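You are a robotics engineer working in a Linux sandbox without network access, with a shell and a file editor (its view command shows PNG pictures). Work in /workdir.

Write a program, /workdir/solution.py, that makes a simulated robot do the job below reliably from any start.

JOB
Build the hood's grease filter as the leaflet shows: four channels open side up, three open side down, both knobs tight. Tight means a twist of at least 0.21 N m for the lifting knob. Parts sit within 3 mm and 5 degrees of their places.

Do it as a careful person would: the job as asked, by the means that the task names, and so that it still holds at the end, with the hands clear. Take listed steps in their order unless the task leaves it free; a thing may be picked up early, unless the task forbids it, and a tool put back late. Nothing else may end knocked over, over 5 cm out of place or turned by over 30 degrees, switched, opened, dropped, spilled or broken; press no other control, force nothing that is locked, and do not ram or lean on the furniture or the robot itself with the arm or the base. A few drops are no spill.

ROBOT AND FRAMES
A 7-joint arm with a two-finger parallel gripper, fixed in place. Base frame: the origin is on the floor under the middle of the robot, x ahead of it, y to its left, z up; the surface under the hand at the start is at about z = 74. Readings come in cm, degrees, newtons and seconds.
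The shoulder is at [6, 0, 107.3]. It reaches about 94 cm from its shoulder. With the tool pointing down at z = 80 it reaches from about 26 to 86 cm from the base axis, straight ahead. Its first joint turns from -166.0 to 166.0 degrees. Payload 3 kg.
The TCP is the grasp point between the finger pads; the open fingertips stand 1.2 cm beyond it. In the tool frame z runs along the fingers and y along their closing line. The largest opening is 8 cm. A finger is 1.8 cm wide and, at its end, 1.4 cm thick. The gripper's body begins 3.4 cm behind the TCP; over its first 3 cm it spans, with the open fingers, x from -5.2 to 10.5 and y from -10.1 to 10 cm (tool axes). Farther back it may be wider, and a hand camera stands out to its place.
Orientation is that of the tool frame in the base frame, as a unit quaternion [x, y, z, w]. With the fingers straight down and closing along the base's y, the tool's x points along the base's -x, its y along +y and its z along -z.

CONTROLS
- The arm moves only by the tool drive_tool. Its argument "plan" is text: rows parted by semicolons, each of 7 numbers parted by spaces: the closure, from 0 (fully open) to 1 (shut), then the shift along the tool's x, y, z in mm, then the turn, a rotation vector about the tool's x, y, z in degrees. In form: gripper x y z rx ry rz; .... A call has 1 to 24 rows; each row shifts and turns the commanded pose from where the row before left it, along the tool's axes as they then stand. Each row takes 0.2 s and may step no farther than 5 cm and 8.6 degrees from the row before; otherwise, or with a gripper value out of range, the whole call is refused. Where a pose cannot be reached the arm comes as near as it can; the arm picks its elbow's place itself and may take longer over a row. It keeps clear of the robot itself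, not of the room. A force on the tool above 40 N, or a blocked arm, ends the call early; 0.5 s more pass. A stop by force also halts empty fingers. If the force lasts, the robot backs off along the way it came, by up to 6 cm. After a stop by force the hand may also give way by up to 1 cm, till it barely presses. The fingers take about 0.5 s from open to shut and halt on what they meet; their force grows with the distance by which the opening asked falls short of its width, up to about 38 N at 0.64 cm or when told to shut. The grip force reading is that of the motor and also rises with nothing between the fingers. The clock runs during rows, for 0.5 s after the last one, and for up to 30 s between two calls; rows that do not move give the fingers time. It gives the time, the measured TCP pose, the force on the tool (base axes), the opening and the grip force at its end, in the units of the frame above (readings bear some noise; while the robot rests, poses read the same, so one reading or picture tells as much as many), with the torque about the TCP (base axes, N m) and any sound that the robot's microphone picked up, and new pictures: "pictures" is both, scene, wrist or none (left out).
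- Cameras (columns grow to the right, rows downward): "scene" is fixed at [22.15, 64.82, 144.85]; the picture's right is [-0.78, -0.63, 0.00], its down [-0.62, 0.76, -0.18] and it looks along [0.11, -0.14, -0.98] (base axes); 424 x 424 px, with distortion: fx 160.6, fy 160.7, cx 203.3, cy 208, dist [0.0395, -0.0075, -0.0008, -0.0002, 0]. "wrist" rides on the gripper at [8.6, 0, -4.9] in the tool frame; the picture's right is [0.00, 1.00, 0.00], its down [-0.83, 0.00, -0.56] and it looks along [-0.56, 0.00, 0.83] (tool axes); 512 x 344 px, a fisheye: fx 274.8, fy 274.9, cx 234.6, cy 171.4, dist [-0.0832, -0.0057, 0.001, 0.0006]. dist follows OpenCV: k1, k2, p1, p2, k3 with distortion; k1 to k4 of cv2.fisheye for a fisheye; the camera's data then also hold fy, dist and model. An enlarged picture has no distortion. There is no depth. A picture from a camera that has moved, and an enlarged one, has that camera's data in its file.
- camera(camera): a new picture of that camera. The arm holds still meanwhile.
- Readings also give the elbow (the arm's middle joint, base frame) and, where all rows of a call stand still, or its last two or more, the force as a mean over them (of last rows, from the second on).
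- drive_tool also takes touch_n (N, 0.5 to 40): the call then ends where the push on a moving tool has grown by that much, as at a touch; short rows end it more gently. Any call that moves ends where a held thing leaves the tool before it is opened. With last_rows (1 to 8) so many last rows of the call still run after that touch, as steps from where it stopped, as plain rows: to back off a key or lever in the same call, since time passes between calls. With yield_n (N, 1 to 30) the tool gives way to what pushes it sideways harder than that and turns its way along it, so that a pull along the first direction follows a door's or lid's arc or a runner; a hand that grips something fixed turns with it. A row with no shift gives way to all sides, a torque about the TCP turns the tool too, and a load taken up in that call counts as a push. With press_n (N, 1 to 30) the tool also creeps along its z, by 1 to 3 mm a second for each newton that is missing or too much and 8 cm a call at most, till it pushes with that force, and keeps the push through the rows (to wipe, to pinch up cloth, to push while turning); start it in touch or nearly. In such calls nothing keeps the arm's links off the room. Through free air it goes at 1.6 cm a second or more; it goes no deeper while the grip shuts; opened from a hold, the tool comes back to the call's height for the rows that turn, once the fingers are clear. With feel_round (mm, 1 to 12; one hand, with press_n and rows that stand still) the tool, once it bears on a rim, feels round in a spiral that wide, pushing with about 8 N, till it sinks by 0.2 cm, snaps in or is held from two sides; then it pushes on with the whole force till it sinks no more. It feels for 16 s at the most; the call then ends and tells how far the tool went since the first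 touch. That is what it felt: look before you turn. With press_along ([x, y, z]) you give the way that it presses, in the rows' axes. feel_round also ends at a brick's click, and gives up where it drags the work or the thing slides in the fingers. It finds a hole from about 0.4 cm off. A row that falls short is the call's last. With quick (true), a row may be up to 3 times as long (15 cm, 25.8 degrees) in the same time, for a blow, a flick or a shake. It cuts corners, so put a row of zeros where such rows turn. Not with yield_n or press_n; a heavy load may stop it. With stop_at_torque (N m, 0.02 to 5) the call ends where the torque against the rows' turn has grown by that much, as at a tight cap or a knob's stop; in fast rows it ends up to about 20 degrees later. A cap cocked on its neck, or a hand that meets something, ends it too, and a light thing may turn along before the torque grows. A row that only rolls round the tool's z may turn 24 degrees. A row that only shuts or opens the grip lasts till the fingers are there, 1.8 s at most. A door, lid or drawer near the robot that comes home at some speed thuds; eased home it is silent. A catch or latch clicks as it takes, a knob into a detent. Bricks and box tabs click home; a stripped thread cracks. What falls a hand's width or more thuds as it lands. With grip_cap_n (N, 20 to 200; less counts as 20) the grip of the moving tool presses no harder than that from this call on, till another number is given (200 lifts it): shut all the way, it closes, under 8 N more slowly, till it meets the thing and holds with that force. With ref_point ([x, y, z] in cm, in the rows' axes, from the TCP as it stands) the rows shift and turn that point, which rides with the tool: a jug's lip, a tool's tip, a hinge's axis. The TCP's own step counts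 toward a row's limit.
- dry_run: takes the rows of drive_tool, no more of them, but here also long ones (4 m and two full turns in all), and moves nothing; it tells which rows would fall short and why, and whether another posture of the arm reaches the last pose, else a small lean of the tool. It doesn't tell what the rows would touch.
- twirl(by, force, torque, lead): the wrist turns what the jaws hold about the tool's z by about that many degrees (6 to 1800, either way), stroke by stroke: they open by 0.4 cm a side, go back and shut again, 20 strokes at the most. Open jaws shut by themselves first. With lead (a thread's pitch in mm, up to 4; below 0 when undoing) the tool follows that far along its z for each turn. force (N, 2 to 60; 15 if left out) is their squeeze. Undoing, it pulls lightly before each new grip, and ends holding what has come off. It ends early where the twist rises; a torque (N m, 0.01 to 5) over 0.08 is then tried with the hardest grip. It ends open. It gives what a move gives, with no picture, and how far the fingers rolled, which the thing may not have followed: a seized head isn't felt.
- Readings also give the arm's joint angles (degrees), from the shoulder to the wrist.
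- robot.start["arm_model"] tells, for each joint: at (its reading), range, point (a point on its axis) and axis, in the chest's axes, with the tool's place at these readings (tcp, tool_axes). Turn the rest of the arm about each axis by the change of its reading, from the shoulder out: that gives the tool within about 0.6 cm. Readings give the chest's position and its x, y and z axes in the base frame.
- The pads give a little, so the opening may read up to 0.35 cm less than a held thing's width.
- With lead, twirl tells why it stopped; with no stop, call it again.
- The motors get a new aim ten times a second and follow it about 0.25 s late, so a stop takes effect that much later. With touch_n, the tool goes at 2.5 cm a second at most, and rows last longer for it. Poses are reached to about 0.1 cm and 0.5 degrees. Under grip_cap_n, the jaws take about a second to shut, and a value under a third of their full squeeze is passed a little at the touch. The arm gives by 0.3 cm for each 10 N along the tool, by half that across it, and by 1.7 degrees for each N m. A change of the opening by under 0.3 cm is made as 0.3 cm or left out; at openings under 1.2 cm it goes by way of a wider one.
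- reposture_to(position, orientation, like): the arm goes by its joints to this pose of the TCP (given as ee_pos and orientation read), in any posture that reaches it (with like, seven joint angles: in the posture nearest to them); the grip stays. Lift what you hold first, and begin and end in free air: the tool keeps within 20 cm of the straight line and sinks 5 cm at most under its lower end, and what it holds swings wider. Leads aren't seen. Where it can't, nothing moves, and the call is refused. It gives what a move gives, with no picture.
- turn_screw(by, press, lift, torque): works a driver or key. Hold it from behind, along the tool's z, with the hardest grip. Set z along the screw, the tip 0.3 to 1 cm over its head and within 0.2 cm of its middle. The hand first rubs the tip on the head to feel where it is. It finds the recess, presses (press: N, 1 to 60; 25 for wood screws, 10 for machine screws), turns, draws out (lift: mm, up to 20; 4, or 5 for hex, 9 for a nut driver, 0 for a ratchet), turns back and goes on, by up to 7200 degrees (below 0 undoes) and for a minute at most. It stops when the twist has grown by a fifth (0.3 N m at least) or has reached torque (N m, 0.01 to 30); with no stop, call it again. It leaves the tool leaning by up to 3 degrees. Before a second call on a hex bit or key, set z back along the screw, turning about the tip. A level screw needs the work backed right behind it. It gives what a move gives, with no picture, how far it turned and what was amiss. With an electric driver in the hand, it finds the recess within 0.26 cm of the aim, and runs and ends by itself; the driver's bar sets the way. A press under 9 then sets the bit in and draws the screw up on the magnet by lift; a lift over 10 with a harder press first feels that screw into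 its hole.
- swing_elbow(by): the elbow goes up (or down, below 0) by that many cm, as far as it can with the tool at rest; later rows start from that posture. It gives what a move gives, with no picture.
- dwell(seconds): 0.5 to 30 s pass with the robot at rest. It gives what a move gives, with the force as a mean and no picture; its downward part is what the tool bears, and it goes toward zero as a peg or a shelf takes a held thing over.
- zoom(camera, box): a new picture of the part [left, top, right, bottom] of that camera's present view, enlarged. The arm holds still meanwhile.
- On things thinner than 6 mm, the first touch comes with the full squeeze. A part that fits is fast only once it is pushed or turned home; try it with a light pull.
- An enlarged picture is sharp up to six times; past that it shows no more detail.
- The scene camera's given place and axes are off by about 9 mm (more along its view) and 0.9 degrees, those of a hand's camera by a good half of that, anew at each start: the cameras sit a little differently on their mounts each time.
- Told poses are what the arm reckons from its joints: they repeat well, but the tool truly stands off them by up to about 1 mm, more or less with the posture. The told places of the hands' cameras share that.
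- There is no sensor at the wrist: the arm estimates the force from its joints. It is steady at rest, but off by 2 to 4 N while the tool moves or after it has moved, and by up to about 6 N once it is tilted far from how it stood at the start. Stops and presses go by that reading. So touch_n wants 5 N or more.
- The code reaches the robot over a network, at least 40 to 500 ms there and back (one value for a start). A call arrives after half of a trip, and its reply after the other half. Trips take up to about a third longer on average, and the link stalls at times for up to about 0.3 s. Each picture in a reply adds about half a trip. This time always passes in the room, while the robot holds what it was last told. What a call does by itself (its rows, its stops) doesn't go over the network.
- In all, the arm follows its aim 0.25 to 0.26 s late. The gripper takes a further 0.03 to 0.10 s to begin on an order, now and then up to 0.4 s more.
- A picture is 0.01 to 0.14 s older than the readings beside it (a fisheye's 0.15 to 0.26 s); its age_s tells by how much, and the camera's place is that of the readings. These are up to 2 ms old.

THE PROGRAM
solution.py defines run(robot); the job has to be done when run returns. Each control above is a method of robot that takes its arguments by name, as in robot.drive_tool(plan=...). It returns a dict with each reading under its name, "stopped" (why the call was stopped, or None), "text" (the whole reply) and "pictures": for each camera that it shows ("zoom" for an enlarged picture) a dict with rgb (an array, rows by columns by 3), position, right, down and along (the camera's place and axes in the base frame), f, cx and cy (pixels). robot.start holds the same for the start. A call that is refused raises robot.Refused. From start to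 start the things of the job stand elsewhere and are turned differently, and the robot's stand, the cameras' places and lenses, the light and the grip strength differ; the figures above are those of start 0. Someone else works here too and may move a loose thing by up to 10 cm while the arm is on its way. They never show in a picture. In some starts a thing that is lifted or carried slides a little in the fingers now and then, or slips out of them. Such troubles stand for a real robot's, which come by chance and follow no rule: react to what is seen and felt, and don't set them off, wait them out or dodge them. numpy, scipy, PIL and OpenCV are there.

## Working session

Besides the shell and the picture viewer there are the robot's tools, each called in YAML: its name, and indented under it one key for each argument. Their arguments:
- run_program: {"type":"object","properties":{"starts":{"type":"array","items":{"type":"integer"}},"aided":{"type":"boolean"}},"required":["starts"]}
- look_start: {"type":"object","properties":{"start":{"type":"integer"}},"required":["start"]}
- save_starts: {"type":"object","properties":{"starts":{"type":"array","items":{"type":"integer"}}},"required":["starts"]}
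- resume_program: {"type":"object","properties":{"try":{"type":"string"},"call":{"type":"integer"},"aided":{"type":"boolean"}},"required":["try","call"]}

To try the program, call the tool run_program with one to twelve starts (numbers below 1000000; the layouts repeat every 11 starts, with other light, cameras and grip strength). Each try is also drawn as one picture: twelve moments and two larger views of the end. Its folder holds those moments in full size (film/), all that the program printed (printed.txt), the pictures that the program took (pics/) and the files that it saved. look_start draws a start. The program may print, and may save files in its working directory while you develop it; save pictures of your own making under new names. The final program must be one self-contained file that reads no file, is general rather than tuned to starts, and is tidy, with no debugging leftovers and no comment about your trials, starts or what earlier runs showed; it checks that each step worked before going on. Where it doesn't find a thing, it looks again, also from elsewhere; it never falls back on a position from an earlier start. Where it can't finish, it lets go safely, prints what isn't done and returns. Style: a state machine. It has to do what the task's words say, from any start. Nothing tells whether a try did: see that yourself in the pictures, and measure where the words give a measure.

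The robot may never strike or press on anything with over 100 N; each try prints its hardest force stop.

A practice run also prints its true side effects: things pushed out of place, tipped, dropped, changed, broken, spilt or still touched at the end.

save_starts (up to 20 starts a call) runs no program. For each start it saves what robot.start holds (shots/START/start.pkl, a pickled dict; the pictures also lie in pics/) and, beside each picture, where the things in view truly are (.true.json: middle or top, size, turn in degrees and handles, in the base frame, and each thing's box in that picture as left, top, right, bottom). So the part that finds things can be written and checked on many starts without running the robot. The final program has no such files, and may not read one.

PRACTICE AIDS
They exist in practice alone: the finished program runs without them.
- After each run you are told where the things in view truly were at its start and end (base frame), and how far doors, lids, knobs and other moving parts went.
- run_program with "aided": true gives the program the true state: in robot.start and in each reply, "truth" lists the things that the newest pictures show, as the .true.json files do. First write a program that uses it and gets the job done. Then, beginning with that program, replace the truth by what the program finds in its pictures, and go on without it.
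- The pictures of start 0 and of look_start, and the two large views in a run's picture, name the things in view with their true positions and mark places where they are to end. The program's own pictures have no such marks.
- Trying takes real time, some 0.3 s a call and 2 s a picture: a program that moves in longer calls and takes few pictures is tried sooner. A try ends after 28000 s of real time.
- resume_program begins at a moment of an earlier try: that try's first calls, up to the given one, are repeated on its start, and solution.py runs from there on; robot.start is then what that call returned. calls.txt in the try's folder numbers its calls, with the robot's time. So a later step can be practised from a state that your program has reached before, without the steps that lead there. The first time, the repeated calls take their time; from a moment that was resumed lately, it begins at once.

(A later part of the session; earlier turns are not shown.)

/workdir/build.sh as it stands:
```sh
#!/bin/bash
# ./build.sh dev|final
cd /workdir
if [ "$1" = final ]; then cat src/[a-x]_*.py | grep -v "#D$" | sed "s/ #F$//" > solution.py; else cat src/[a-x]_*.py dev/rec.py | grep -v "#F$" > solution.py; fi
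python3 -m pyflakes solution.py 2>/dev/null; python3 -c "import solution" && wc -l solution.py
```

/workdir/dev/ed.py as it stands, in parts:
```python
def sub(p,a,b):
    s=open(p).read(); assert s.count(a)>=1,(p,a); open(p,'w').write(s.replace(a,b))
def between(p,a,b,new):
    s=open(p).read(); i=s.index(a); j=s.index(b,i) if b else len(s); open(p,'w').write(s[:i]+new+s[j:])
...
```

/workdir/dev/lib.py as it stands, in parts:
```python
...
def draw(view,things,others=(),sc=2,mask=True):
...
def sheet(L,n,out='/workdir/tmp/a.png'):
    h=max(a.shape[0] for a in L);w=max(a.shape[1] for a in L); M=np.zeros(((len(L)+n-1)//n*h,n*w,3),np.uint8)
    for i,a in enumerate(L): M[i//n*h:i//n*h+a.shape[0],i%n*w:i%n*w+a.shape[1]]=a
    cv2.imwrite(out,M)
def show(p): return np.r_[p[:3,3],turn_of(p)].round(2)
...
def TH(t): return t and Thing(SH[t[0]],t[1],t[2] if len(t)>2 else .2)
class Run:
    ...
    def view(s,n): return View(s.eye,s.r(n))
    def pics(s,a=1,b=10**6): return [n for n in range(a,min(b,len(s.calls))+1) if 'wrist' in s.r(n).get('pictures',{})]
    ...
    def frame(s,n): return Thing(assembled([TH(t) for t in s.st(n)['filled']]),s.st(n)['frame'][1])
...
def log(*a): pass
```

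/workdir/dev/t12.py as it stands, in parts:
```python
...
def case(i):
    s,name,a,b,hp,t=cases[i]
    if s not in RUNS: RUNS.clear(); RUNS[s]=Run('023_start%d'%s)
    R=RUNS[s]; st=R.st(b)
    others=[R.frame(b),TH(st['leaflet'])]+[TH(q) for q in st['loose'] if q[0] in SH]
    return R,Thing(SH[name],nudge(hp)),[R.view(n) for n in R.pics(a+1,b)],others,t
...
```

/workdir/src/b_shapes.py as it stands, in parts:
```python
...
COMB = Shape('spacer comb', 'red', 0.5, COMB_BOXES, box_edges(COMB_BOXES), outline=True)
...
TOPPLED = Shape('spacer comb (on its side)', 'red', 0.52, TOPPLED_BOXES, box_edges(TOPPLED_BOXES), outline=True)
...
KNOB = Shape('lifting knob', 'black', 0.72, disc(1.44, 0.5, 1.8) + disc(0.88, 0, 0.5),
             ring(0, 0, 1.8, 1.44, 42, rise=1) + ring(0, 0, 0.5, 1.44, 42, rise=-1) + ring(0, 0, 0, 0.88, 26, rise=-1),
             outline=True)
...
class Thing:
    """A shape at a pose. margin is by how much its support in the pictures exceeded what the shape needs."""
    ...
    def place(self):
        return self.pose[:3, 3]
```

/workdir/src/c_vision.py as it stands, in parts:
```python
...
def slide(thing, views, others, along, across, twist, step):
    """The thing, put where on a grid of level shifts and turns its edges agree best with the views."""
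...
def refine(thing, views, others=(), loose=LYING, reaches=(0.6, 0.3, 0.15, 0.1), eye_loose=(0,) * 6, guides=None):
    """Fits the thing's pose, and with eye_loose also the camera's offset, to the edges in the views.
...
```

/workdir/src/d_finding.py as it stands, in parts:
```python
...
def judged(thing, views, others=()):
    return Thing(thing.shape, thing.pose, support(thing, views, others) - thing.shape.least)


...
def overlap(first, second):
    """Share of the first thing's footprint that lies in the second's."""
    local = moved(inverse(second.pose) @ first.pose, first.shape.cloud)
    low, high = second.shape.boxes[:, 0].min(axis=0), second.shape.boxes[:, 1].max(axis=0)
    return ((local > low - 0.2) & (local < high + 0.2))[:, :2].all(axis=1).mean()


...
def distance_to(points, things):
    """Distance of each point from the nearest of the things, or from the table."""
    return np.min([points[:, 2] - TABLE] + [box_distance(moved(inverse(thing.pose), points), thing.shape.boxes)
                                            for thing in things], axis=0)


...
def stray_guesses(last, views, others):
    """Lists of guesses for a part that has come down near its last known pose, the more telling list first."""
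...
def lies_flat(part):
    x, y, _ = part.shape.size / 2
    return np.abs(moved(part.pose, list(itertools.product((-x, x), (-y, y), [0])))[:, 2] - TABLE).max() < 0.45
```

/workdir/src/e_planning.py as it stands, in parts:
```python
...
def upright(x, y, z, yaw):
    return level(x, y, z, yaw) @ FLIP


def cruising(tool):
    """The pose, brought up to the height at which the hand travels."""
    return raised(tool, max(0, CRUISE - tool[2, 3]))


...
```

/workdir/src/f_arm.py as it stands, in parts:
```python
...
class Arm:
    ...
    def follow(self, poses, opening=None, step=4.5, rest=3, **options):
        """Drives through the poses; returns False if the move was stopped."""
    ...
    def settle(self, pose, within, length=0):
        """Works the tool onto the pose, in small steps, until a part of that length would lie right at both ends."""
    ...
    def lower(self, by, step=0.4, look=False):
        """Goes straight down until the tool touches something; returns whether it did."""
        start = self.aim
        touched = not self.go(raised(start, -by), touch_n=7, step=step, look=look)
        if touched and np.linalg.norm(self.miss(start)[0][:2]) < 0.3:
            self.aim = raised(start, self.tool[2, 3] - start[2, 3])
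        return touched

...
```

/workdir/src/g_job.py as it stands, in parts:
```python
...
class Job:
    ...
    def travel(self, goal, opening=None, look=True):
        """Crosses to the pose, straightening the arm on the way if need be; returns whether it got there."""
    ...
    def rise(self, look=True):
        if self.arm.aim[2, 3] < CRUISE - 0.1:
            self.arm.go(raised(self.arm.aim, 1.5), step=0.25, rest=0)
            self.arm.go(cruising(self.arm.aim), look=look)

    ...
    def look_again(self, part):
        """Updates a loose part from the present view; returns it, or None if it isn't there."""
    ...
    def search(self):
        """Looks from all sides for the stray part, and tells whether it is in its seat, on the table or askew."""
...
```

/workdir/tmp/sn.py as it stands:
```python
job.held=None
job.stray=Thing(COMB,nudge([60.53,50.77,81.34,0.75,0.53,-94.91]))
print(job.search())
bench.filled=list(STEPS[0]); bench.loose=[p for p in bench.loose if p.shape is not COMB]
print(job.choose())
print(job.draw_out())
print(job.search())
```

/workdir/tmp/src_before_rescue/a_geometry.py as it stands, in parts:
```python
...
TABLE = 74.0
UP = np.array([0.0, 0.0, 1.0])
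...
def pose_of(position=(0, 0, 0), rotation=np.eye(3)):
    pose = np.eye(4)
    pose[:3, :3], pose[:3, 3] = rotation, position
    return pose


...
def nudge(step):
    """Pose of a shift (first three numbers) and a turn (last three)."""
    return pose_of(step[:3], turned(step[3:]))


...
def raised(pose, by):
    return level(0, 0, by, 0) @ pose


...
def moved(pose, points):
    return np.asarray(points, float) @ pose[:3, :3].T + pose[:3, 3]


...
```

```bash
cd /workdir; cat dev/rec.py dev/mk.py dev/lib.py dev/ed.py dev/t12.py dev/drops.py; ls runs | tail -60
```

```text
import pickle, time, traceback
LOG = []; CALLS = []
def fmt(v):
    if isinstance(v, tuple) and len(v) == 2 and all(getattr(a, 'shape', None) == (4, 4) for a in v): return 'd' + fmt(inverse(v[0]) @ v[1])
    if getattr(v, 'shape', None) == (4, 4): return fmt(np.r_[v[:3, 3], turn_of(v)])
    if isinstance(v, (np.ndarray, list)): return '[' + ' '.join('%.2f' % a for a in np.ravel(v)) + ']'
    if isinstance(v, (float, np.floating)): return '%.2f' % v
    return str(v)
def log(*a): LOG.append('%d ' % len(CALLS) + ' '.join(map(fmt, a)))
class Recorder:
    def __init__(s, robot): s.r = robot; s.start = robot.start; s.Refused = robot.Refused; s.t0 = time.time()
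    def __getattr__(s, name):
        def call(**k):
            import sys
            f = sys._getframe(1); job = None; names = []
            while f:
                if isinstance(f.f_locals.get('self'), Job): job = f.f_locals['self']; names.append(f.f_code.co_name)
                f = f.f_back
            r = getattr(s.r, name)(**k); b = job.bench if job else None
            T = lambda t: t and (t.shape.name, t.pose.copy(), t.margin)
            st = job and dict(state=names[::-1], mount=job.arm.eye.mount, frame=T(b.frame), leaflet=T(b.leaflet), loose=[T(t) for t in b.loose], filled=[T(t) for t in b.filled], held=T(job.held), stray=T(job.stray),
                              plan=job.plan and (T(job.plan.part), job.plan.grip, T(job.plan.seat), job.plan.turn, job.plan.spin), outline=b.outline)
            CALLS.append((name, k, r, st))
            if r.get('stopped') and 'as much as was asked' not in r['stopped'] and 'torque asked' not in r['stopped']: log('STOP', name, r['stopped'][:150])
            if 'sound' in r['text'] or 'heard' in r['text']: log('SOUND', [l for l in r['text'].split('\n') if 'sound' in l or 'heard' in l][0])
            if 'out of reach' in r['text'] and name != 'swing_elbow': log('REACH', [l for l in r['text'].split('\n') if 'out of reach' in l][0])
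            return r
        return call
    def save(s):
        log('real time', time.time() - s.t0, 'robot time', CALLS[-1][2].get('time_s') if CALLS else 0, traceback.format_exc())
        open('log.txt', 'w').write('\n'.join(LOG) + '\n'); pickle.dump((s.start, CALLS), open('data.pkl', 'wb'))
# python3 dev/mk.py RUN CALL snippet : solution.py that restores the job's state after that call and runs the snippet (job, arm, bench)
exec(open('/workdir/dev/lib.py').read())
R=Run(sys.argv[1]); n=int(sys.argv[2]); st=R.st(n+1)
def lit(v):
    if isinstance(v,np.ndarray): return 'np.array(%r)'%v.tolist()
    if isinstance(v,dict): return '{'+','.join('%r:%s'%(k,lit(a)) for k,a in v.items())+'}'
    if isinstance(v,(list,tuple)): return '['+','.join(map(lit,v))+']'
    return repr(float(v)) if isinstance(v,np.floating) else repr(v)
snip=sys.argv[3]; snip=open(snip).read() if os.path.exists(snip) else snip
os.system('cd /workdir; ./build.sh dev >/dev/null')
op=R.calls[n-1][1].get('plan'); op=8*(1-float(op.split(';')[-1].split()[0])) if op else R.r(n)['finger_gap']
open('/workdir/solution.py','a').write('''
ST=%s; TOLD=%s; OPENING=%r
def run(robot):
    SH={s.name:s for s in (FRAME,LEAFLET,TROUGH,CAP,COMB,RAIL,KNOB,TOPPLED)}; TH=lambda t: t and Thing(SH[t[0]],t[1],t[2] if len(t)>2 else .2)
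    seat=lambda t: t and [s for step in STEPS for s in step if s.shape.name==t[0] and np.allclose(s.pose,t[1])][0]
    def init(s,r): s.told=TOLD; s.mount=ST['mount']
    Eye.__init__=init
    robot=Recorder(robot); robot.start.setdefault('pictures',{}); self=job=Job(robot); arm=job.arm; bench=job.bench; arm.opening=OPENING
    bench.frame,bench.leaflet,bench.loose,bench.filled,job.held=TH(ST['frame']),TH(ST['leaflet']),[TH(t) for t in ST['loose'] if t[0] in SH],[seat(t) for t in ST['filled']],TH(ST['held']); bench.widen()
    bench.frame=Thing(assembled(bench.filled),bench.frame.pose)
    if ST.get('outline') is not None: bench.outline=ST['outline'].astype(np.float32)
    if p:=ST['plan']:
        part=TH(p[0]); part=min([q for q in bench.loose if np.linalg.norm(q.place-part.place)<1]+[part],key=lambda q:q is part)
        job.plan=Plan(part,p[4] if len(p)>4 else 0,p[1],seat(p[2]),p[3])
    try:
%s
    finally: robot.save()
'''%(lit(st),lit(R.eye.told),op,'\n'.join('        '+l for l in snip.split('\n'))))
print(st['state'],len(st['filled']),st['held'] and st['held'][0],R.r(n)['ee_pos'])
import glob,pickle,sys,time,os
import numpy as np
np.set_printoptions(suppress=True,linewidth=200,precision=3)
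for f in sorted(glob.glob('/workdir/src/[a-x]_*.py')): exec(compile(open(f).read(),f,'exec'))
def data(n): return pickle.load(open(sorted(glob.glob(f'/workdir/runs/*_start{n}/data.pkl'))[-1],'rb'))
def draw(view,things,others=(),sc=2,mask=True):
    im=view.rgb.copy()
    if mask: im[...,2]+=60*(1-view.clear)
    im=cv2.resize(np.clip(im,0,255).astype(np.uint8)[...,::-1],None,fx=sc,fy=sc,interpolation=cv2.INTER_CUBIC)
    for t in things:
        _,px,n,_=view.edges(t,[o for o in others if o is not t])
        ag=view.agreement(t.shape.colour,px[:,None]+n[:,None]*np.array([-1.,0,1])[:,None],n[:,None]).max(1) if len(px) else []
        for (u,v),a in zip((px+.5)*sc-.5,ag): cv2.circle(im,(int(round(u)),int(round(v))),1,(0,255,0) if a>.4 else (255,0,255),-1)
    return im
def sheet(L,n,out='/workdir/tmp/a.png'):
    h=max(a.shape[0] for a in L);w=max(a.shape[1] for a in L); M=np.zeros(((len(L)+n-1)//n*h,n*w,3),np.uint8)
    for i,a in enumerate(L): M[i//n*h:i//n*h+a.shape[0],i%n*w:i%n*w+a.shape[1]]=a
    cv2.imwrite(out,M)
def show(p): return np.r_[p[:3,3],turn_of(p)].round(2)
SH={s.name:s for s in (FRAME,LEAFLET,TROUGH,CAP,COMB,RAIL,KNOB,TOPPLED)}
def TH(t): return t and Thing(SH[t[0]],t[1],t[2] if len(t)>2 else .2)
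class Run:
    def __init__(s,name):
        s.dir=(glob.glob(f'/workdir/runs/{name}') or sorted(glob.glob(f'/workdir/runs/{name}*')))[-1]; s.start,s.calls=pickle.load(open(s.dir+'/data.pkl','rb')); s.eye=Eye(s.start); s.eye.mount=[c for c in s.calls if c[3]][-1][3]['mount'] if any(c[3] for c in s.calls) else s.eye.told
    def r(s,n): return s.calls[n-1][2]
    def st(s,n): return s.calls[min(n-1,len(s.calls)-1)][3]
    def view(s,n): return View(s.eye,s.r(n))
    def pics(s,a=1,b=10**6): return [n for n in range(a,min(b,len(s.calls))+1) if 'wrist' in s.r(n).get('pictures',{})]
    def held(s,n,k=0):
        h=TH(s.st(n+k)['held']); return h and Thing(h.shape,tool_pose(s.r(n))@h.pose)
    def frame(s,n): return Thing(assembled([TH(t) for t in s.st(n)['filled']]),s.st(n)['frame'][1])
    def raw(s,n,sc=1):
        im=cv2.resize(s.r(n)['pictures']['wrist']['rgb'][...,::-1],None,fx=sc,fy=sc,interpolation=cv2.INTER_CUBIC); cv2.putText(im,'%d %s'%(n,s.st(n)['state'][1] if s.st(n) else ''),(4,16),0,.55,(0,255,255),1); return im
def log(*a): pass
def sub(p,a,b):
    s=open(p).read(); assert s.count(a)>=1,(p,a); open(p,'w').write(s.replace(a,b))
def between(p,a,b,new):
    s=open(p).read(); i=s.index(a); j=s.index(b,i) if b else len(s); open(p,'w').write(s[:i]+new+s[j:])
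G,B,C,D,P,A,J=['/workdir/src/%s.py'%n for n in 'a_geometry b_shapes c_vision d_finding e_planning f_arm g_job'.split()]
exec(open('/workdir/dev/lib.py').read())
cases=pickle.load(open('/workdir/tmp/cases.pkl','rb'))
SH[TOPPLED.name]=TOPPLED
RUNS={}
def case(i):
    s,name,a,b,hp,t=cases[i]
    if s not in RUNS: RUNS.clear(); RUNS[s]=Run('023_start%d'%s)
    R=RUNS[s]; st=R.st(b)
    others=[R.frame(b),TH(st['leaflet'])]+[TH(q) for q in st['loose'] if q[0] in SH]
    return R,Thing(SH[name],nudge(hp)),[R.view(n) for n in R.pics(a+1,b)],others,t
if __name__=='__main__':
    idx=[int(a) for a in sys.argv[1:]] or range(len(cases)); L=[]
    for i in idx:
        R,last,views,others,t=case(i); t0=time.time()
        for o in others[2:]:
            if np.linalg.norm(o.place-last.place)<25: o.pose=refine(o,views,others[:1],(0.5,0.5,0,0,0,2)).pose
        f=find_stray(last,views,others)
        c=f and moved(f.pose,[0,0,f.shape.size[2]/2])
        print(i,cases[i][0],last.shape.name[-8:],len(views),'%.0fs'%(time.time()-t0),f and (f.shape.name[-8:],'%.2f'%f.margin,c.round(1),'tilt %.0f'%np.degrees(np.arccos(f.pose[2,2]))),'| truth',t and (t['centre'],t['tilt']),flush=True)
        if f and not (lies_flat(f) and overlap(f,others[0])<.5):
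            t0=time.time(); w=best_rescue(f,Room(others),[]); print('        RESCUE %.0fs'%(time.time()-t0),w and (stance(w[1]).round(0),show(w[0]@FLIP),round(w[2],1),round(Room(others).ease(w[1],w[2]),2),'own',round(Room([f]).clearance(w[1],w[2]),2)))
        v=views[min(1,len(views)-1)]; im=draw(v,[f] if f else [],others,1,False); cv2.putText(im,str(i),(4,20),0,.7,(0,255,255),2); L.append(im)
    for k in range(0,len(L),12): sheet(L[k:k+12],3,'/workdir/tmp/s%d.png'%(k//12))

STARTS = [[17.21, 34.51], [49.15, 23.81], [48.96, 4.88], [44.02, 20.44], [39.18, 30.61], [35.17, 42.38], [43.77, 33.97], [13.79, 41.61], [45.15, 19.34], [37.45, -3.16], [41.76, 15.33]]
class Dropper(Job):
    def drop(self, pose):
        shape = self.held.shape
        if pose is not None: self.travel(cruising(pose @ inverse(self.held.pose)), look=False)
        at = self.in_hand(); self.held = None
        self.arm.grip(HANDLING[shape].gap + 1.5); a = len(CALLS)
        self.arm.go(raised(self.arm.aim, 3))
        views = self.circle(at.place, SEARCH_STANCES)
        T = [t for c in CALLS[a:] for t in c[2].get('truth', []) if t['name'].split()[-1] in shape.name or 'channel' in t['name'] and 'channel' in shape.name]
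        t = min(T, key=lambda t: np.linalg.norm(t['centre'][:2] - at.place[:2]) - 5 * (t['tilt'] > 3), default=None)
        log('DROP', shape.name, a, len(CALLS), at.pose, str(t))
        seen = identify(Thing(shape, level(*(t['centre'][:2] if t else at.place[:2]), TABLE, heading(at.pose[:, 0]))), views[1:4], self.bench.things(), 2, 2, 30)
        if seen.margin > 0 and t and t['tilt'] < 3 and t['foot_top_z'][0] < 74.2: self.bench.loose.append(seen)
        elif t: self.bench.loose.append(Thing(Shape('x', 'metal', 0, [box(-shape.size[0] / 2, shape.size[0] / 2, -2.5, 2.5, 0, min(6, t['foot_top_z'][1] - 74))], shape.edges), level(*t['centre'][:2], TABLE, t['yaw'] + 90 * (t['size'][1] > t['size'][0])), -1))
    def insert(self):
        if len(self.bench.filled) < self.stage: return Job.insert(self)
        self.drop(self.seat_pose() @ level(*self.rng.uniform(-2.5, 2.5, 2), 0, self.rng.uniform(-8, 8)))
        return State.END
    def fetch(self, shape):
        bench = self.bench; seatings = [(0, g, None, 0) for g in grips(shape, bench.eye)]
        options = [o for p in bench.loose if p.shape is shape and p.margin > .05 and not np.abs(moved(inverse(bench.frame.pose), p.place)[:2]).max() < 13 for o in bench.plans(p, Room(bench.things(p)), seatings, 0.2)]
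        if not options: return False
        self.plan = options[self.rng.integers(len(options))][1]
        self.pick()
        return bool(self.held)
def run(robot):
    robot = Recorder(robot); job = Dropper(robot); bench = job.bench
    k = int(np.argmin([np.linalg.norm(np.array(s) - robot.start['ee_pos'][:2]) for s in STARTS])); job.rng = rng = np.random.default_rng(k)
    job.stage = [None, None, None, 0, 2, 4, 5, 6, 8, 9, 11][k]
    try:
        if job.stage is None:
            job.find_frame(); job.calibrate(); job.survey()
            todo = [COMB, KNOB] * 4 + [RAIL, TROUGH, CAP, TROUGH]
        else:
            job.run(); todo = {0: [TROUGH, COMB, CAP], 2: [CAP, RAIL, KNOB], 4: [RAIL, CAP, KNOB], 5: [CAP, RAIL], 6: [CAP, KNOB], 8: [RAIL, KNOB], 9: [KNOB], 11: [KNOB]}[job.stage]
        for i, shape in enumerate(todo):
            if not job.fetch(shape): log('none', shape.name); continue
            here, pose = job.in_hand().pose, None
            if job.stage is not None or i >= 8:
                others = [p for p in bench.loose if p.shape in (TROUGH, CAP, RAIL) and 38 < radius(p.place) < 62]
                if others and shape is not KNOB and (job.stage is None or i != 1):
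                    o = others[rng.integers(len(others))]; dy = wrapped(heading(o.pose[:, 0]) - heading(here[:, 0]), 180)
                    pose = level(*moved(o.pose, [rng.uniform(-4, 4), rng.choice([-1, 1]) * rng.uniform(2, 4), 0]), heading(here[:, 0]) + dy + rng.choice([0, 1]) * rng.uniform(-40, 40))
                else: pose = level(*moved(bench.frame.pose, [rng.uniform(-12, 12), rng.uniform(-12, 12), 0]), heading(here[:, 0]) + rng.uniform(-30, 30))
                if Room(bench.things()).ease(cruising(pose @ inverse(job.held.pose)), 4) < 0.5: pose = None
            job.drop(pose)
    finally:
        robot.save()
005_start9
006_start9
007_start9
008_start11
008_start12
008_start13
008_start14
008_start15
008_start16
008_start17
008_start18
008_start19
008_start20
008_start21
009_start14
009_start15
009_start16
009_start18
009_start19
009_start21
010_start20
011_start20
012_start20
013_start12
013_start14
013_start15
013_start16
014_start20
015_start20
016_start22
016_start23
017_start20
018_start24
018_start25
018_start26
018_start27
018_start28
018_start29
018_start30
018_start31
018_start32
019_start32
020_start32
021_start32
022_start32
023_start0
023_start1
023_start10
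023_start2
023_start3
023_start4
023_start5
023_start6
023_start7
023_start8
023_start9
024_start5
025_start2
026_start2
027_start2
```

```bash
cd /workdir; cat > tmp/x.py <<'E'
exec(open('/workdir/dev/t12.py').read().split("if __name__")[0])
for i,c in enumerate(cases):
    if 'comb' in c[1]: print(i,c[0],c[1],c[2],c[3],np.round(c[4],1),c[5] and (c[5]['centre'],c[5]['tilt'],c[5]['yaw'],c[5]['foot_top_z']))
R=Run('027_start2')
st=R.st(7); others=[R.frame(7),TH(st['leaflet'])]+[TH(q) for q in st['loose']]
views=[R.view(n) for n in R.pics(1,7)]
last=Thing(COMB,nudge([60.53,50.77,81.34,0.75,0.53,-94.91]))
for guesses in stray_guesses(last,views,others):
    for g in guesses:
        f=refine(g, views, others, (1, 1, 1, 20, 20, 5), (0.5, 0.3, 0.15))
        f=judged(slide(f, views, others, 1.5, 0, 0, 0.05), views, others)
        print(g.shape.name[-5:],show(g.pose),'->',show(f.pose),'%.2f'%f.margin,lies_flat(f))
E
python3 tmp/x.py
```

```text
6 1 spacer comb 35 42 [ 22.8  72.4  82.5  -0.2  -0.1 -47.1] ([22.7, 72.5, 74.8], 0, -47.0, [74.0, 75.7])
8 1 spacer comb 70 77 [ 22.7  72.5  82.4  -0.2   0.5 -47.6] ([22.7, 72.5, 74.8], 0, -48.0, [74.0, 75.7])
10 1 spacer comb 107 113 [ 22.8  72.5  82.4  -0.3  -0.5 -47.6] ([22.8, 72.5, 74.8], 0, -48.0, [74.0, 75.7])
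12 1 spacer comb 141 147 [ 22.8  72.5  82.5  -0.1   0.1 -47.8] ([22.8, 72.5, 74.8], 0, -48.0, [74.0, 75.7])
17 2 spacer comb 31 37 [ 60.5  51.7  82.4  -0.5  -0.1 -94.8] ([60.5, 51.7, 74.8], 0, -95.0, [74.0, 75.7])
19 2 spacer comb 66 72 [ 60.5  51.6  82.4  -0.3   0.1 -95.1] ([60.5, 51.6, 74.8], 0, -95.0, [74.0, 75.7])
21 2 spacer comb 119 126 [ 60.5  50.8  81.3   0.8   0.5 -94.9] ([56.8, 51.1, 74.7], 90, -82.0, [74.0, 75.4])
30 5 spacer comb 184 192 [ 26.6  35.3  82.4  -0.1   0.  -45.6] None
34 6 spacer comb 147 154 [ 48.5  15.9  82.5  -0.1   0.2 173.3] ([48.5, 15.1, 78.2], 49, 174.0, [76.3, 80.2])
 comb [ 60.53  50.77  81.34   0.75   0.53 -94.91] -> [ 60.7   51.82  81.78  -7.48   7.01 -93.93] -0.43 False
 comb [ 67.73  55.02  74.9    9.3   -9.64 -91.68] -> [ 67.91  55.15  74.08   4.29  -4.48 -92.94] 0.29 True
side) [ 67.73  55.02  74.9    9.3   -9.64 -91.68] -> [ 67.57  55.23  74.18   7.99  -8.56 -92.7 ] 0.17 True
side) [67.73 55.02 74.9  -9.54 -9.21 87.6 ] -> [ 68.21  55.24  74.6  -21.41 -19.37  87.15] -0.21 False
 comb [ 57.53  51.1   74.9   19.86 -16.92 -79.61] -> [ 57.44  51.07  74.42  27.04 -23.09 -79.01] 0.19 False
side) [ 57.53  51.1   74.9   19.86 -16.92 -79.61] -> [ 57.52  50.89  75.    12.81 -11.82 -81.01] -0.33 False
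side) [ 57.53  51.1   74.9  -17.66 -20.73  97.51] -> [57.62 51.12 74.29 -8.32 -9.71 98.17] 0.20 False
 comb [ 67.66  54.41  75.08  22.93 -33.32 -88.24] -> [ 67.89  55.15  74.41  13.62 -14.81 -92.12] 0.23 False
side) [ 67.71  55.15  75.    22.93 -33.32 -88.24] -> [ 68.35  55.11  74.24  38.78 -44.18 -84.61] -0.01 False
side) [ 67.82  56.94  74.82 -33.07 -22.76  85.14] -> [ 68.38  57.1   74.26 -40.24 -30.82  84.4 ] -0.28 False
 comb [ 67.68  54.73  75.2   27.55 -29.27 -90.09] -> [ 67.89  55.12  74.41  12.83 -13.53 -92.31] 0.23 False
side) [ 67.69  54.88  75.2   27.55 -29.27 -90.09] -> [ 68.36  55.15  74.41  43.01 -45.22 -85.13] 0.08 False
side) [ 67.69  54.88  75.2  -28.8  -27.11  83.43] -> [ 68.35  55.2   74.44 -40.15 -37.88  80.74] -0.24 False
 comb [ 67.73  55.    74.72   4.72 -14.01 -91.  ] -> [ 67.9   55.19  74.11   4.05  -4.64 -92.96] 0.29 True
side) [ 67.73  55.15  74.7    4.72 -14.01 -91.  ] -> [ 67.49  55.24  74.25   4.94  -5.88 -92.74] 0.17 True
side) [ 67.71  54.55  74.76 -13.91  -4.69  88.12] -> [ 68.03  55.21  74.27 -15.43 -13.28  88.97] -0.25 False
 comb [ 67.58  55.01  75.68  13.87  -5.23 -92.19] -> [ 67.87  55.14  74.37   5.9   -3.65 -92.77] 0.25 False
side) [ 67.58  55.01  75.68  13.87  -5.23 -92.19] -> [ 67.66  55.22  74.39  11.16  -9.23 -93.11] 0.06 False
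side) [ 67.57  54.86  75.67  -5.17 -13.7   86.93] -> [ 68.27  54.96  75.11 -26.2  -25.92  84.54] -0.13 False
 comb [ 67.45  54.73  76.03  39.56 -35.76 -85.95] -> [ 67.94  54.98  74.81  27.69 -29.17 -89.6 ] 0.07 False
side) [ 67.45  54.73  76.03  39.56 -35.76 -85.95] -> [ 68.36  55.15  74.69  58.84 -61.37 -76.51] 0.17 False
side) [ 67.46  54.88  76.03 -35.45 -39.23  82.45] -> [ 68.01  55.34  75.77 -39.73 -43.25  80.99] -0.27 False
 comb [ 57.23  51.13  74.9   -7.86  10.89 -81.6 ] -> [ 57.    51.06  74.27   3.68  -1.57 -81.74] 0.13 False
side) [ 57.25  50.98  74.9   -7.86  10.89 -81.6 ] -> [ 57.5   50.98  74.56   8.1   -1.53 -81.04] -0.32 False
side) [57.23 51.13 74.9  11.31  8.17 97.64] -> [57.44 51.1  74.19 -0.47 -1.3  98.43] 0.22 True
```

```bash
cd /workdir; cat > tmp/e.py <<'E'
exec(open('/workdir/dev/ed.py').read())
between(D,"def find_stray","",'''def lies_flat(part):
    x, y, _ = part.shape.size / 2
    return np.abs(moved(part.pose, list(itertools.product((-x, x), (-y, y), [0])))[:, 2] - TABLE).max() < 0.45


def at_rest(part, others):
    """Whether the part lies flat on the table, or else has something to lean on."""
    return lies_flat(part) or any(overlap(part, other) > 0 for other in others)


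def find_stray(last, views, others):
    """A part that has come down somewhere near its last known pose, or None."""
    tilt, along = (3, 0) if last.shape is KNOB else (20, 1.5)
    for guesses in stray_guesses(last, views, others):
        fits = [refine(guess, views, others, (1, 1, 1, tilt, tilt, 5), (0.5, 0.3, 0.15)) for guess in guesses]
        fits = [judged(slide(fit, views, others, along, 0, 0, 0.05), views, others) for fit in fits
                if np.quantile(distance_to(moved(fit.pose, fit.shape.crest), others), 0.3) > 0.5]
        log('stray', *[f'{f.shape.name[-5:]}{f.margin:.2f}' for f in sorted(fits, key=lambda f: -f.margin)[:5]]) #D
        if any(fit.margin > -0.1 for fit in fits):
            return max(fits, key=lambda fit: fit.margin + 0.05 * (fit.shape is last.shape) + 0.15 * at_rest(fit, others))
    return None
''')
E
python3 tmp/e.py; python3 dev/mk.py 023_start2 126 tmp/sn.py; (python3 dev/t12.py 21 34 30 6 17 2>&1 | tail -12)
```

```text
['fetch'] 0 None [57.92, 42.86, 92.92]
21 2 cer comb 5 5s None | truth ([56.8, 51.1, 74.7], 90)
34 6 cer comb 6 7s ('cer comb', '0.30', array([48.5, 15.2, 78.4]), 'tilt 45') | truth ([48.5, 15.1, 78.2], 49)
        RESCUE 0s (array([ 52.,  15.,  79., 155., -21.,   4.]), array([-3. ,  0. ,  1.4, -0. ,  0. ,  0. ]), np.float64(3.5), np.float64(0.54), 'own', np.float64(0.42))
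30 5 cer comb 6 6s ('cer comb', '0.29', array([26.6, 35.3, 78. ]), 'tilt 8') | truth None
        RESCUE 0s (array([ 24.,  37.,  78., 251.,   5.,   5.]), array([-3. ,  0. ,  1.4, -0. ,  0. ,  0. ]), np.float64(2.5), np.float64(0.49), 'own', np.float64(0.45))
6 1 cer comb 5 6s ('cer comb', '0.31', array([22.7, 72.5, 74.9]), 'tilt 1') | truth ([22.7, 72.5, 74.8], 0)
17 2 cer comb 5 6s ('cer comb', '0.29', array([60.5, 51.8, 75. ]), 'tilt 1') | truth ([60.5, 51.7, 74.8], 0)
```

```bash
cd /workdir; cat > tmp/x.py <<'E'
exec(open('/workdir/dev/t12.py').read().split("if __name__")[0])
R,last,views,others,t=case(21)
for o in others: print(o.shape.name,show(o.pose))
for guesses in stray_guesses(last,views,others):
    for g in guesses:
        f=refine(g, views, others, (1, 1, 1, 20, 20, 5), (0.5, 0.3, 0.15))
        f=judged(slide(f, views, others, 1.5, 0, 0, 0.05), views, others)
        print(g.shape.name[-5:],show(g.pose),'->',show(f.pose),'%.2f'%f.margin,lies_flat(f))
sheet([draw(v,[],others,1,False) for v in views],3)
E
python3 tmp/x.py
```

```text
frame [46.71 19.41 74.    0.    0.    7.05]
leaflet [ 75.4   29.62  74.     0.     0.   -84.11]
channel (open side up) [45.48 -5.54 74.    0.    0.    3.02]
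channel (open side up) [46.01 37.71 74.    0.    0.    7.4 ]
end rail [ 60.15  -9.25  74.    -0.    -0.   -92.14]
channel (open side down) [ 44.41   1.46  74.     0.     0.   177.4 ]
channel (open side down) [ 43.82 -16.66  74.     0.     0.     2.13]
channel (open side down) [44.28 46.53 74.    0.    0.    7.26]
channel (open side up) [41.49 55.54 74.    0.    0.    6.26]
spacer comb [68.32 55.49 74.    0.    0.   86.36]
end rail [ 72.49  -6.87  74.     0.     0.   -69.78]
channel (open side up) [52.49 71.67 74.    0.    0.   90.05]
channel (open side up) [31.69 74.45 74.    0.    0.   90.12]
lifting knob [  41.93  -27.74   74.     -0.     -0.   -150.  ]
lifting knob [ 52.03 -24.05  74.     0.     0.   180.  ]
 comb [ 60.53  50.77  81.34   0.75   0.53 -94.91] -> [ 60.46  50.38  80.84  -5.3    8.31 -96.14] -0.44 False
 comb [ 67.65  54.28  75.59  16.07 -21.67 -91.36] -> [ 67.95  55.41  73.93   5.5   -5.82 -92.86] 0.33 True
side) [ 67.64  54.13  75.6   16.07 -21.67 -91.36] -> [ 68.59  55.37  74.19  58.09 -60.17 -78.13] 0.22 False
side) [ 67.65  54.28  75.59 -21.38 -15.86  85.73] -> [ 68.42  55.49  74.19 -45.02 -43.57  79.07] -0.24 False
 comb [ 67.41  54.45  76.31  20.86 -17.09 -91.15] -> [ 67.88  55.11  74.37  10.33  -8.6  -92.56] 0.21 False
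side) [ 67.41  54.45  76.31  20.86 -17.09 -91.15] -> [ 68.49  55.39  74.26  53.76 -51.1  -82.55] 0.03 False
side) [ 67.41  54.45  76.31 -16.88 -20.6   85.94] -> [ 68.43  55.56  74.07 -45.44 -45.2   77.94] -0.23 False
 comb [ 67.57  54.86  75.67  13.87  -5.23 -92.19] -> [ 67.94  55.4   73.95   4.32  -4.18 -92.89] 0.33 True
side) [ 67.57  54.86  75.67  13.87  -5.23 -92.19] -> [ 67.2   55.31  75.24  -4.16  13.05 -90.55] -0.15 False
side) [ 67.57  54.86  75.67  -5.17 -13.7   86.93] -> [ 68.07  55.03  76.24 -14.01 -24.72  85.54] -0.24 False
 comb [ 67.72  54.72  74.9    9.3   -9.64 -91.68] -> [ 67.93  55.35  73.94   3.55  -3.42 -92.92] 0.34 True
side) [ 67.72  54.72  74.9    9.3   -9.64 -91.68] -> [ 67.38  55.16  74.51  -9.13   8.73 -92.42] 0.07 False
side) [67.72 54.72 74.9  -9.54 -9.21 87.6 ] -> [ 68.37  55.21  74.38 -15.35 -14.54  87.12] 0.01 False
 comb [ 68.25  57.75  74.36   1.86 -16.42 -94.87] -> [ 68.38  58.31  73.11   8.63 -16.68 -92.9 ] 0.30 False
side) [ 67.85  54.22  74.89   1.86 -16.42 -94.87] -> [ 67.33  55.15  75.39   3.74   3.81 -92.58] -0.17 False
side) [ 68.28  58.04  74.31 -16.    -1.82  84.06] -> [ 68.93  59.57  73.91 -21.92  -9.99  83.73] -0.03 False
 comb [ 68.07  57.55  74.62   8.57 -28.27 -92.1 ] -> [ 68.35  58.08  73.27   9.14 -19.16 -93.  ] 0.30 False
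side) [ 67.67  53.91  75.35   8.57 -28.27 -92.1 ] -> [ 68.23  54.59  74.38  31.56 -41.02 -86.16] -0.12 False
side) [ 68.12  57.99  74.53 -27.75  -8.41  84.42] -> [ 68.69  59.4   74.11 -24.62  -9.18  83.45] -0.11 False
 comb [ 67.69  53.36  76.08  13.   -24.53 -94.91] -> [ 67.91  55.22  74.17   8.03  -9.63 -92.79] 0.28 False
side) [ 67.69  53.36  76.08  13.   -24.53 -94.91] -> [ 68.38  54.73  74.19  42.08 -50.33 -83.12] 0.02 False
side) [ 68.03  55.87  75.83 -23.78 -12.6   82.05] -> [ 68.51  57.31  74.9  -20.79  -8.29  84.2 ] -0.01 False
 comb [ 67.08  47.76  76.34  25.44 -12.42 -90.77] -> [ 67.46  51.02  75.46  23.47 -11.79 -90.13] -0.02 False
side) [ 67.15  54.27  77.31  25.44 -12.42 -90.77] -> [ 68.43  55.25  74.29  47.88 -46.23 -84.5 ] 0.04 False
side) [ 67.15  54.57  77.35 -12.28 -25.15  86.01] -> [ 68.13  53.9   74.85 -30.66 -32.75  81.88] -0.23 False
```

View /workdir/tmp/a.png

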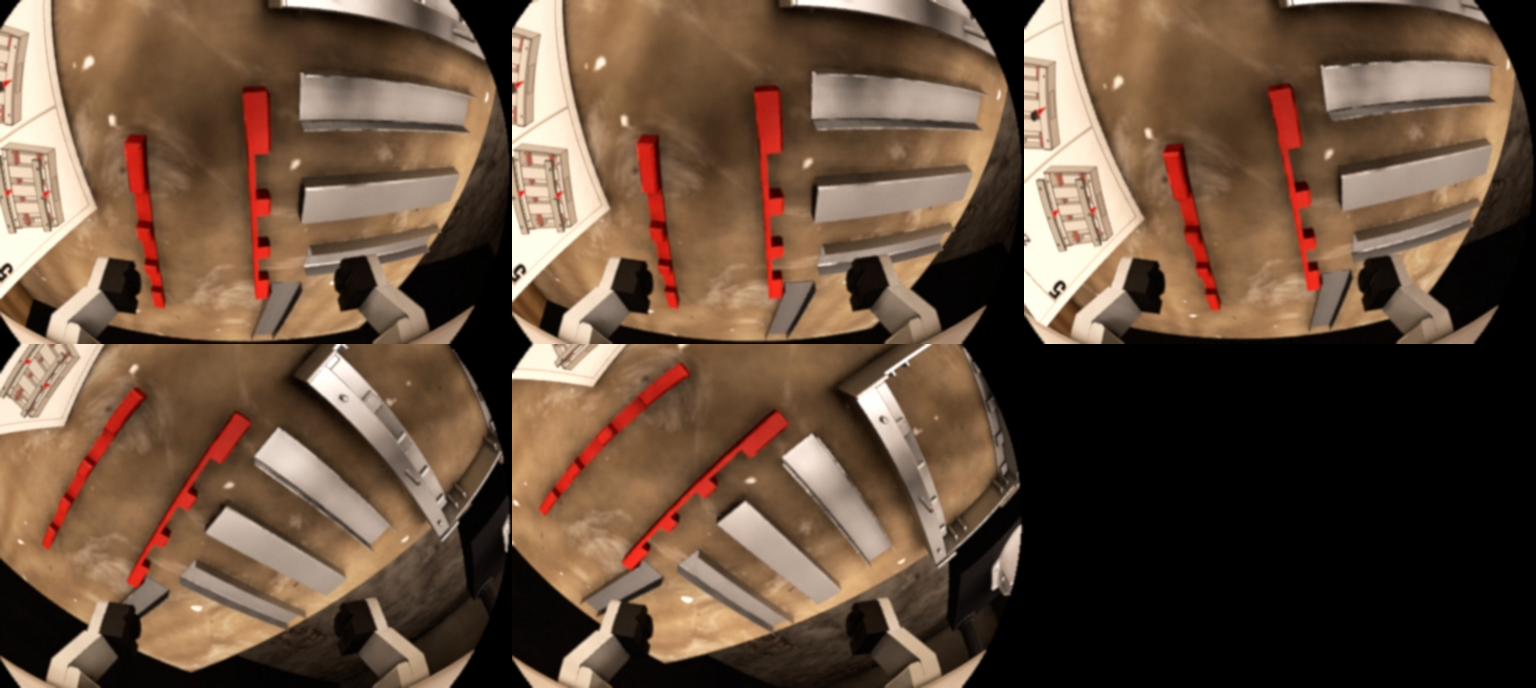

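resume_program:
  try: "023_start2"
  call: 126
  aided: true

```text
start 2: the program ran to its end; ended at 390 s after 15 calls; force stops 0; side effects: none; picture: runs/028_start2/film.png
truly, at the start (base frame, cm): filter frame middle [46.7, 19.4, 77.2], turned 7.0 degrees; baffle channel middle [45.9, 37.7, 74.8], turned -83.0 degrees; baffle channel middle [45.5, -5.5, 74.8], turned 93.0 degrees; baffle channel middle [41.4, 55.3, 74.8], turned -84.0 degrees; baffle channel middle [52.3, 71.3, 74.8], turned 0.0 degrees; baffle channel middle [44.4, 1.5, 74.8], turned 87.0 degrees; baffle channel middle [44.2, 46.6, 74.8], turned 97.0 degrees; baffle channel middle [43.8, -16.6, 74.8], turned 92.0 degrees; spacer comb middle [60.4, 51.7, 74.8], turned -95.0 degrees; end rail middle [60.1, -9.2, 74.4], turned -92.0 degrees; spacer comb middle [67.8, 55.2, 74.8], turned 87.0 degrees; end rail middle [72.4, -6.8, 74.4], turned -70.0 degrees; lifting knob middle [42.0, -27.7, 74.9], turned -63.0 degrees; lifting knob middle [52.0, -24.0, 74.9], turned 121.0 degrees
truly, at the end (base frame, cm): filter frame middle [46.7, 19.4, 77.2], turned 7.0 degrees; baffle channel middle [45.9, 37.7, 74.8], turned -83.0 degrees; baffle channel middle [45.5, -5.5, 74.8], turned 93.0 degrees; baffle channel middle [41.4, 55.3, 74.8], turned -84.0 degrees; baffle channel middle [52.2, 71.3, 74.8], turned -1.0 degrees; baffle channel middle [44.4, 1.5, 74.8], turned 87.0 degrees; baffle channel middle [44.2, 46.6, 74.8], turned 97.0 degrees; baffle channel middle [43.8, -16.6, 74.8], turned 92.0 degrees; spacer comb middle [56.8, 51.1, 74.7], turned -82.0 degrees; end rail middle [60.1, -9.2, 74.4], turned -92.0 degrees; spacer comb middle [67.8, 55.2, 74.8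], turned 87.0 degrees; end rail middle [72.4, -6.8, 74.4], turned -70.0 degrees; lifting knob middle [41.9, -27.7, 74.9], turned -63.0 degrees; leaflet middle [84.2, 30.3, 87.3], turned -84.0 degrees
State.RESCUE
State.SEARCH
State.SURVEY
State.RESCUE
```

```bash
cd /workdir; cat runs/028_start2/log.txt; cat > tmp/x.py <<'E'
exec(open('/workdir/dev/lib.py').read())
R=Run('028_start2')
st=R.st(7); others=[R.frame(7),TH(st['leaflet'])]+[TH(q) for q in st['loose']]
for o in others: print(o.shape.name,show(o.pose))
f=TH(R.st(8)['stray']); print([overlap(f,o) for o in others])
E
python3 tmp/x.py
```

```text
0 untwist [163.70 -79.50 -90.80 91.90 -79.60 88.80 -68.90]
7 stray side)0.23 side)0.22 side)0.22  comb0.19 side)0.19
7 found spacer comb [57.44 51.17 74.41 29.66 -25.52 -78.27] [14.54 30.20 0.41 28.47 -27.71 -85.04] 0.19 5
7 SETBACK No part that is due can be reached.
7 untwist [26.00 63.10 37.30 48.10 -33.70 76.90 -169.50]
15 stray side)0.23 side)0.23 side)0.22  comb0.21  comb0.20
15 found spacer comb [57.52 51.18 74.42 31.66 -27.59 -77.97] [14.63 30.20 0.42 30.37 -29.93 -84.68] 0.21 5
15 real time 54.92 robot time 389.60 NoneType: None

frame [46.71 19.41 74.    0.    0.    7.05]
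leaflet [ 75.4   29.62  74.     0.     0.   -84.11]
channel (open side up) [45.48 -5.54 74.    0.    0.    3.02]
channel (open side up) [46.01 37.71 74.    0.    0.    7.4 ]
end rail [ 60.15  -9.25  74.    -0.    -0.   -92.14]
channel (open side down) [ 44.41   1.46  74.     0.     0.   177.4 ]
channel (open side down) [ 43.82 -16.66  74.     0.     0.     2.13]
channel (open side down) [44.28 46.53 74.    0.    0.    7.26]
channel (open side up) [41.49 55.54 74.    0.    0.    6.26]
spacer comb [68.32 55.49 74.    0.    0.   86.36]
end rail [ 72.49  -6.87  74.     0.     0.   -69.78]
channel (open side up) [52.49 71.67 74.    0.    0.   90.05]
channel (open side up) [31.69 74.45 74.    0.    0.   90.12]
lifting knob [  41.93  -27.74   74.     -0.     -0.   -150.  ]
lifting knob [ 52.03 -24.05  74.     0.     0.   180.  ]
[np.float64(0.0), np.float64(0.0), np.float64(0.0), np.float64(0.0), np.float64(0.0), np.float64(0.0), np.float64(0.0), np.float64(0.0), np.float64(0.0), np.float64(0.0), np.float64(0.0), np.float64(0.024193548387096774), np.float64(0.0), np.float64(0.0), np.float64(0.0)]
```

```bash
cd /workdir; cat > tmp/e.py <<'E'
exec(open('/workdir/dev/ed.py').read())
between(D,"def at_rest","def find_stray","")
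sub(D,"0.15 * at_rest(fit, others))","0.12 * lies_flat(fit))")
E
python3 tmp/e.py; python3 dev/mk.py 023_start2 126 tmp/sn.py
```

```text
['fetch'] 0 None [57.92, 42.86, 92.92]
```

resume_program:
  try: "023_start2"
  call: 126
  aided: true

```text
start 2: the program ran to its end; ended at 412 s after 22 calls; force stops 0; side effects: none; picture: runs/029_start2/film.png
truly, at the start (base frame, cm): filter frame middle [46.7, 19.4, 77.2], turned 7.0 degrees; baffle channel middle [45.9, 37.7, 74.8], turned -83.0 degrees; baffle channel middle [45.5, -5.5, 74.8], turned 93.0 degrees; baffle channel middle [41.4, 55.3, 74.8], turned -84.0 degrees; baffle channel middle [52.3, 71.3, 74.8], turned 0.0 degrees; baffle channel middle [44.4, 1.5, 74.8], turned 87.0 degrees; baffle channel middle [44.2, 46.6, 74.8], turned 97.0 degrees; baffle channel middle [43.8, -16.6, 74.8], turned 92.0 degrees; spacer comb middle [60.4, 51.7, 74.8], turned -95.0 degrees; end rail middle [60.1, -9.2, 74.4], turned -92.0 degrees; spacer comb middle [67.8, 55.2, 74.8], turned 87.0 degrees; end rail middle [72.4, -6.8, 74.4], turned -70.0 degrees; lifting knob middle [42.0, -27.7, 74.9], turned -63.0 degrees; lifting knob middle [52.0, -24.0, 74.9], turned 121.0 degrees
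truly, at the end (base frame, cm): filter frame middle [46.7, 19.4, 77.2], turned 7.0 degrees; baffle channel middle [45.9, 37.7, 74.8], turned -83.0 degrees; baffle channel middle [45.5, -5.5, 74.8], turned 93.0 degrees; baffle channel middle [41.4, 55.3, 74.8], turned -84.0 degrees; baffle channel middle [52.2, 71.3, 74.8], turned -1.0 degrees; baffle channel middle [44.4, 1.5, 74.8], turned 87.0 degrees; baffle channel middle [44.2, 46.6, 74.8], turned 97.0 degrees; baffle channel middle [43.8, -16.6, 74.8], turned 92.0 degrees; spacer comb middle [58.8, 51.4, 74.7], turned -84.0 degrees; end rail middle [60.1, -9.2, 74.4], turned -92.0 degrees; spacer comb middle [67.8, 55.2, 74.8], turned 87.0 degrees; end rail middle [72.4, -6.8, 74.4], turned -70.0 degrees; lifting knob middle [41.9, -27.7, 74.9], turned -63.0 degrees; leaflet middle [84.2, 30.3, 87.3], turned -84.0 degrees
State.CHOOSE
State.DRAW_OUT
State.SEARCH
State.CHOOSE
```

```bash
cd /workdir; cat runs/029_start2/log.txt
```

```text
0 untwist [163.70 -79.50 -90.80 91.90 -79.60 88.80 -68.90]
7 stray side)0.23 side)0.22 side)0.22  comb0.19 side)0.19
7 found spacer comb (on its side) [57.41 51.15 74.16 -1.05 -1.22 98.46] [14.51 30.19 0.16 -1.10 -1.13 91.41] 0.22 5
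7 draw spacer comb (on its side) [57.41 51.15 76.60 195.00 -0.00 0.00] 7 [2.08 0.31 -0.00]
7 untwist [25.90 62.80 37.30 48.80 -33.70 76.70 -169.30]
11 again spacer comb (on its side) d[-0.01 -0.06 0.00 0.00 0.00 0.48] 0.22
14 pressed 0.06 [0.60 0.60 1.20]
15 drawn 0.04 [0.10 1.50 6.30] None
22 stray  comb0.30  comb0.29  comb0.29  comb0.29  comb0.28
22 found spacer comb [67.88 55.16 74.10 -4.54 -4.38 87.00] [25.40 32.88 0.10 -4.73 -4.03 79.95] 0.30 5
22 real time 83.36 robot time 412.20 NoneType: None
```

```bash
cd /workdir; cat > tmp/sn.py <<'E'
job.held=None
job.stray=Thing(COMB,nudge([60.53,50.77,81.34,0.75,0.53,-94.91]))
print(job.search())
part=bench.loose[-1]
def tr():
    t=[t for t in arm.reply.get('truth',[]) if 'comb' in t['name']]
    t=min(t,key=lambda t:np.linalg.norm(t['centre'][:2]-part.place[:2]),default=None)
    return t and (t['centre'],t['tilt'],t['yaw'])
for over in (0.2,0.1,0.3):
    tools=[part.pose @ upright(0, -0.25+over-0.9, 2.6, yaw) for yaw in (90,270)]
    tool=max(tools,key=spare_reach)
    job.travel(cruising(tool),0.0)
    part=job.look_again(part); print(part.shape.name,show2(part.pose) if 0 else part.place,tr())
    if part.shape is not TOPPLED: break
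    tools=[part.pose @ upright(0, -0.25+over-0.9, 2.6, yaw) for yaw in (90,270)]
    tool=max(tools,key=spare_reach)
    arm.settle(raised(tool,1.5),0.05)
    arm.lower(2.2,step=0.2,look=True); print('touch',arm.tool[2,3]-tool[2,3],arm.reply['wrist_force'],tr())
    start=arm.aim
    for a in range(10,71,10):
        c=moved(nudge([0,0,0,a,0,0]),[0,over,1.4])-[0,over,1.4]
        arm.follow([pose_of(part.pose[:3,:3]@c-0.1*UP)@start],rest=1,look=True); print(a,arm.reply['wrist_force'],tr())
    job.rise(); print('end',tr())
    part=job.look_again(part)
    if not part or part.shape is not TOPPLED: break
E
python3 dev/mk.py 023_start2 126 tmp/sn.py
```

```text
['fetch'] 0 None [57.92, 42.86, 92.92]
```

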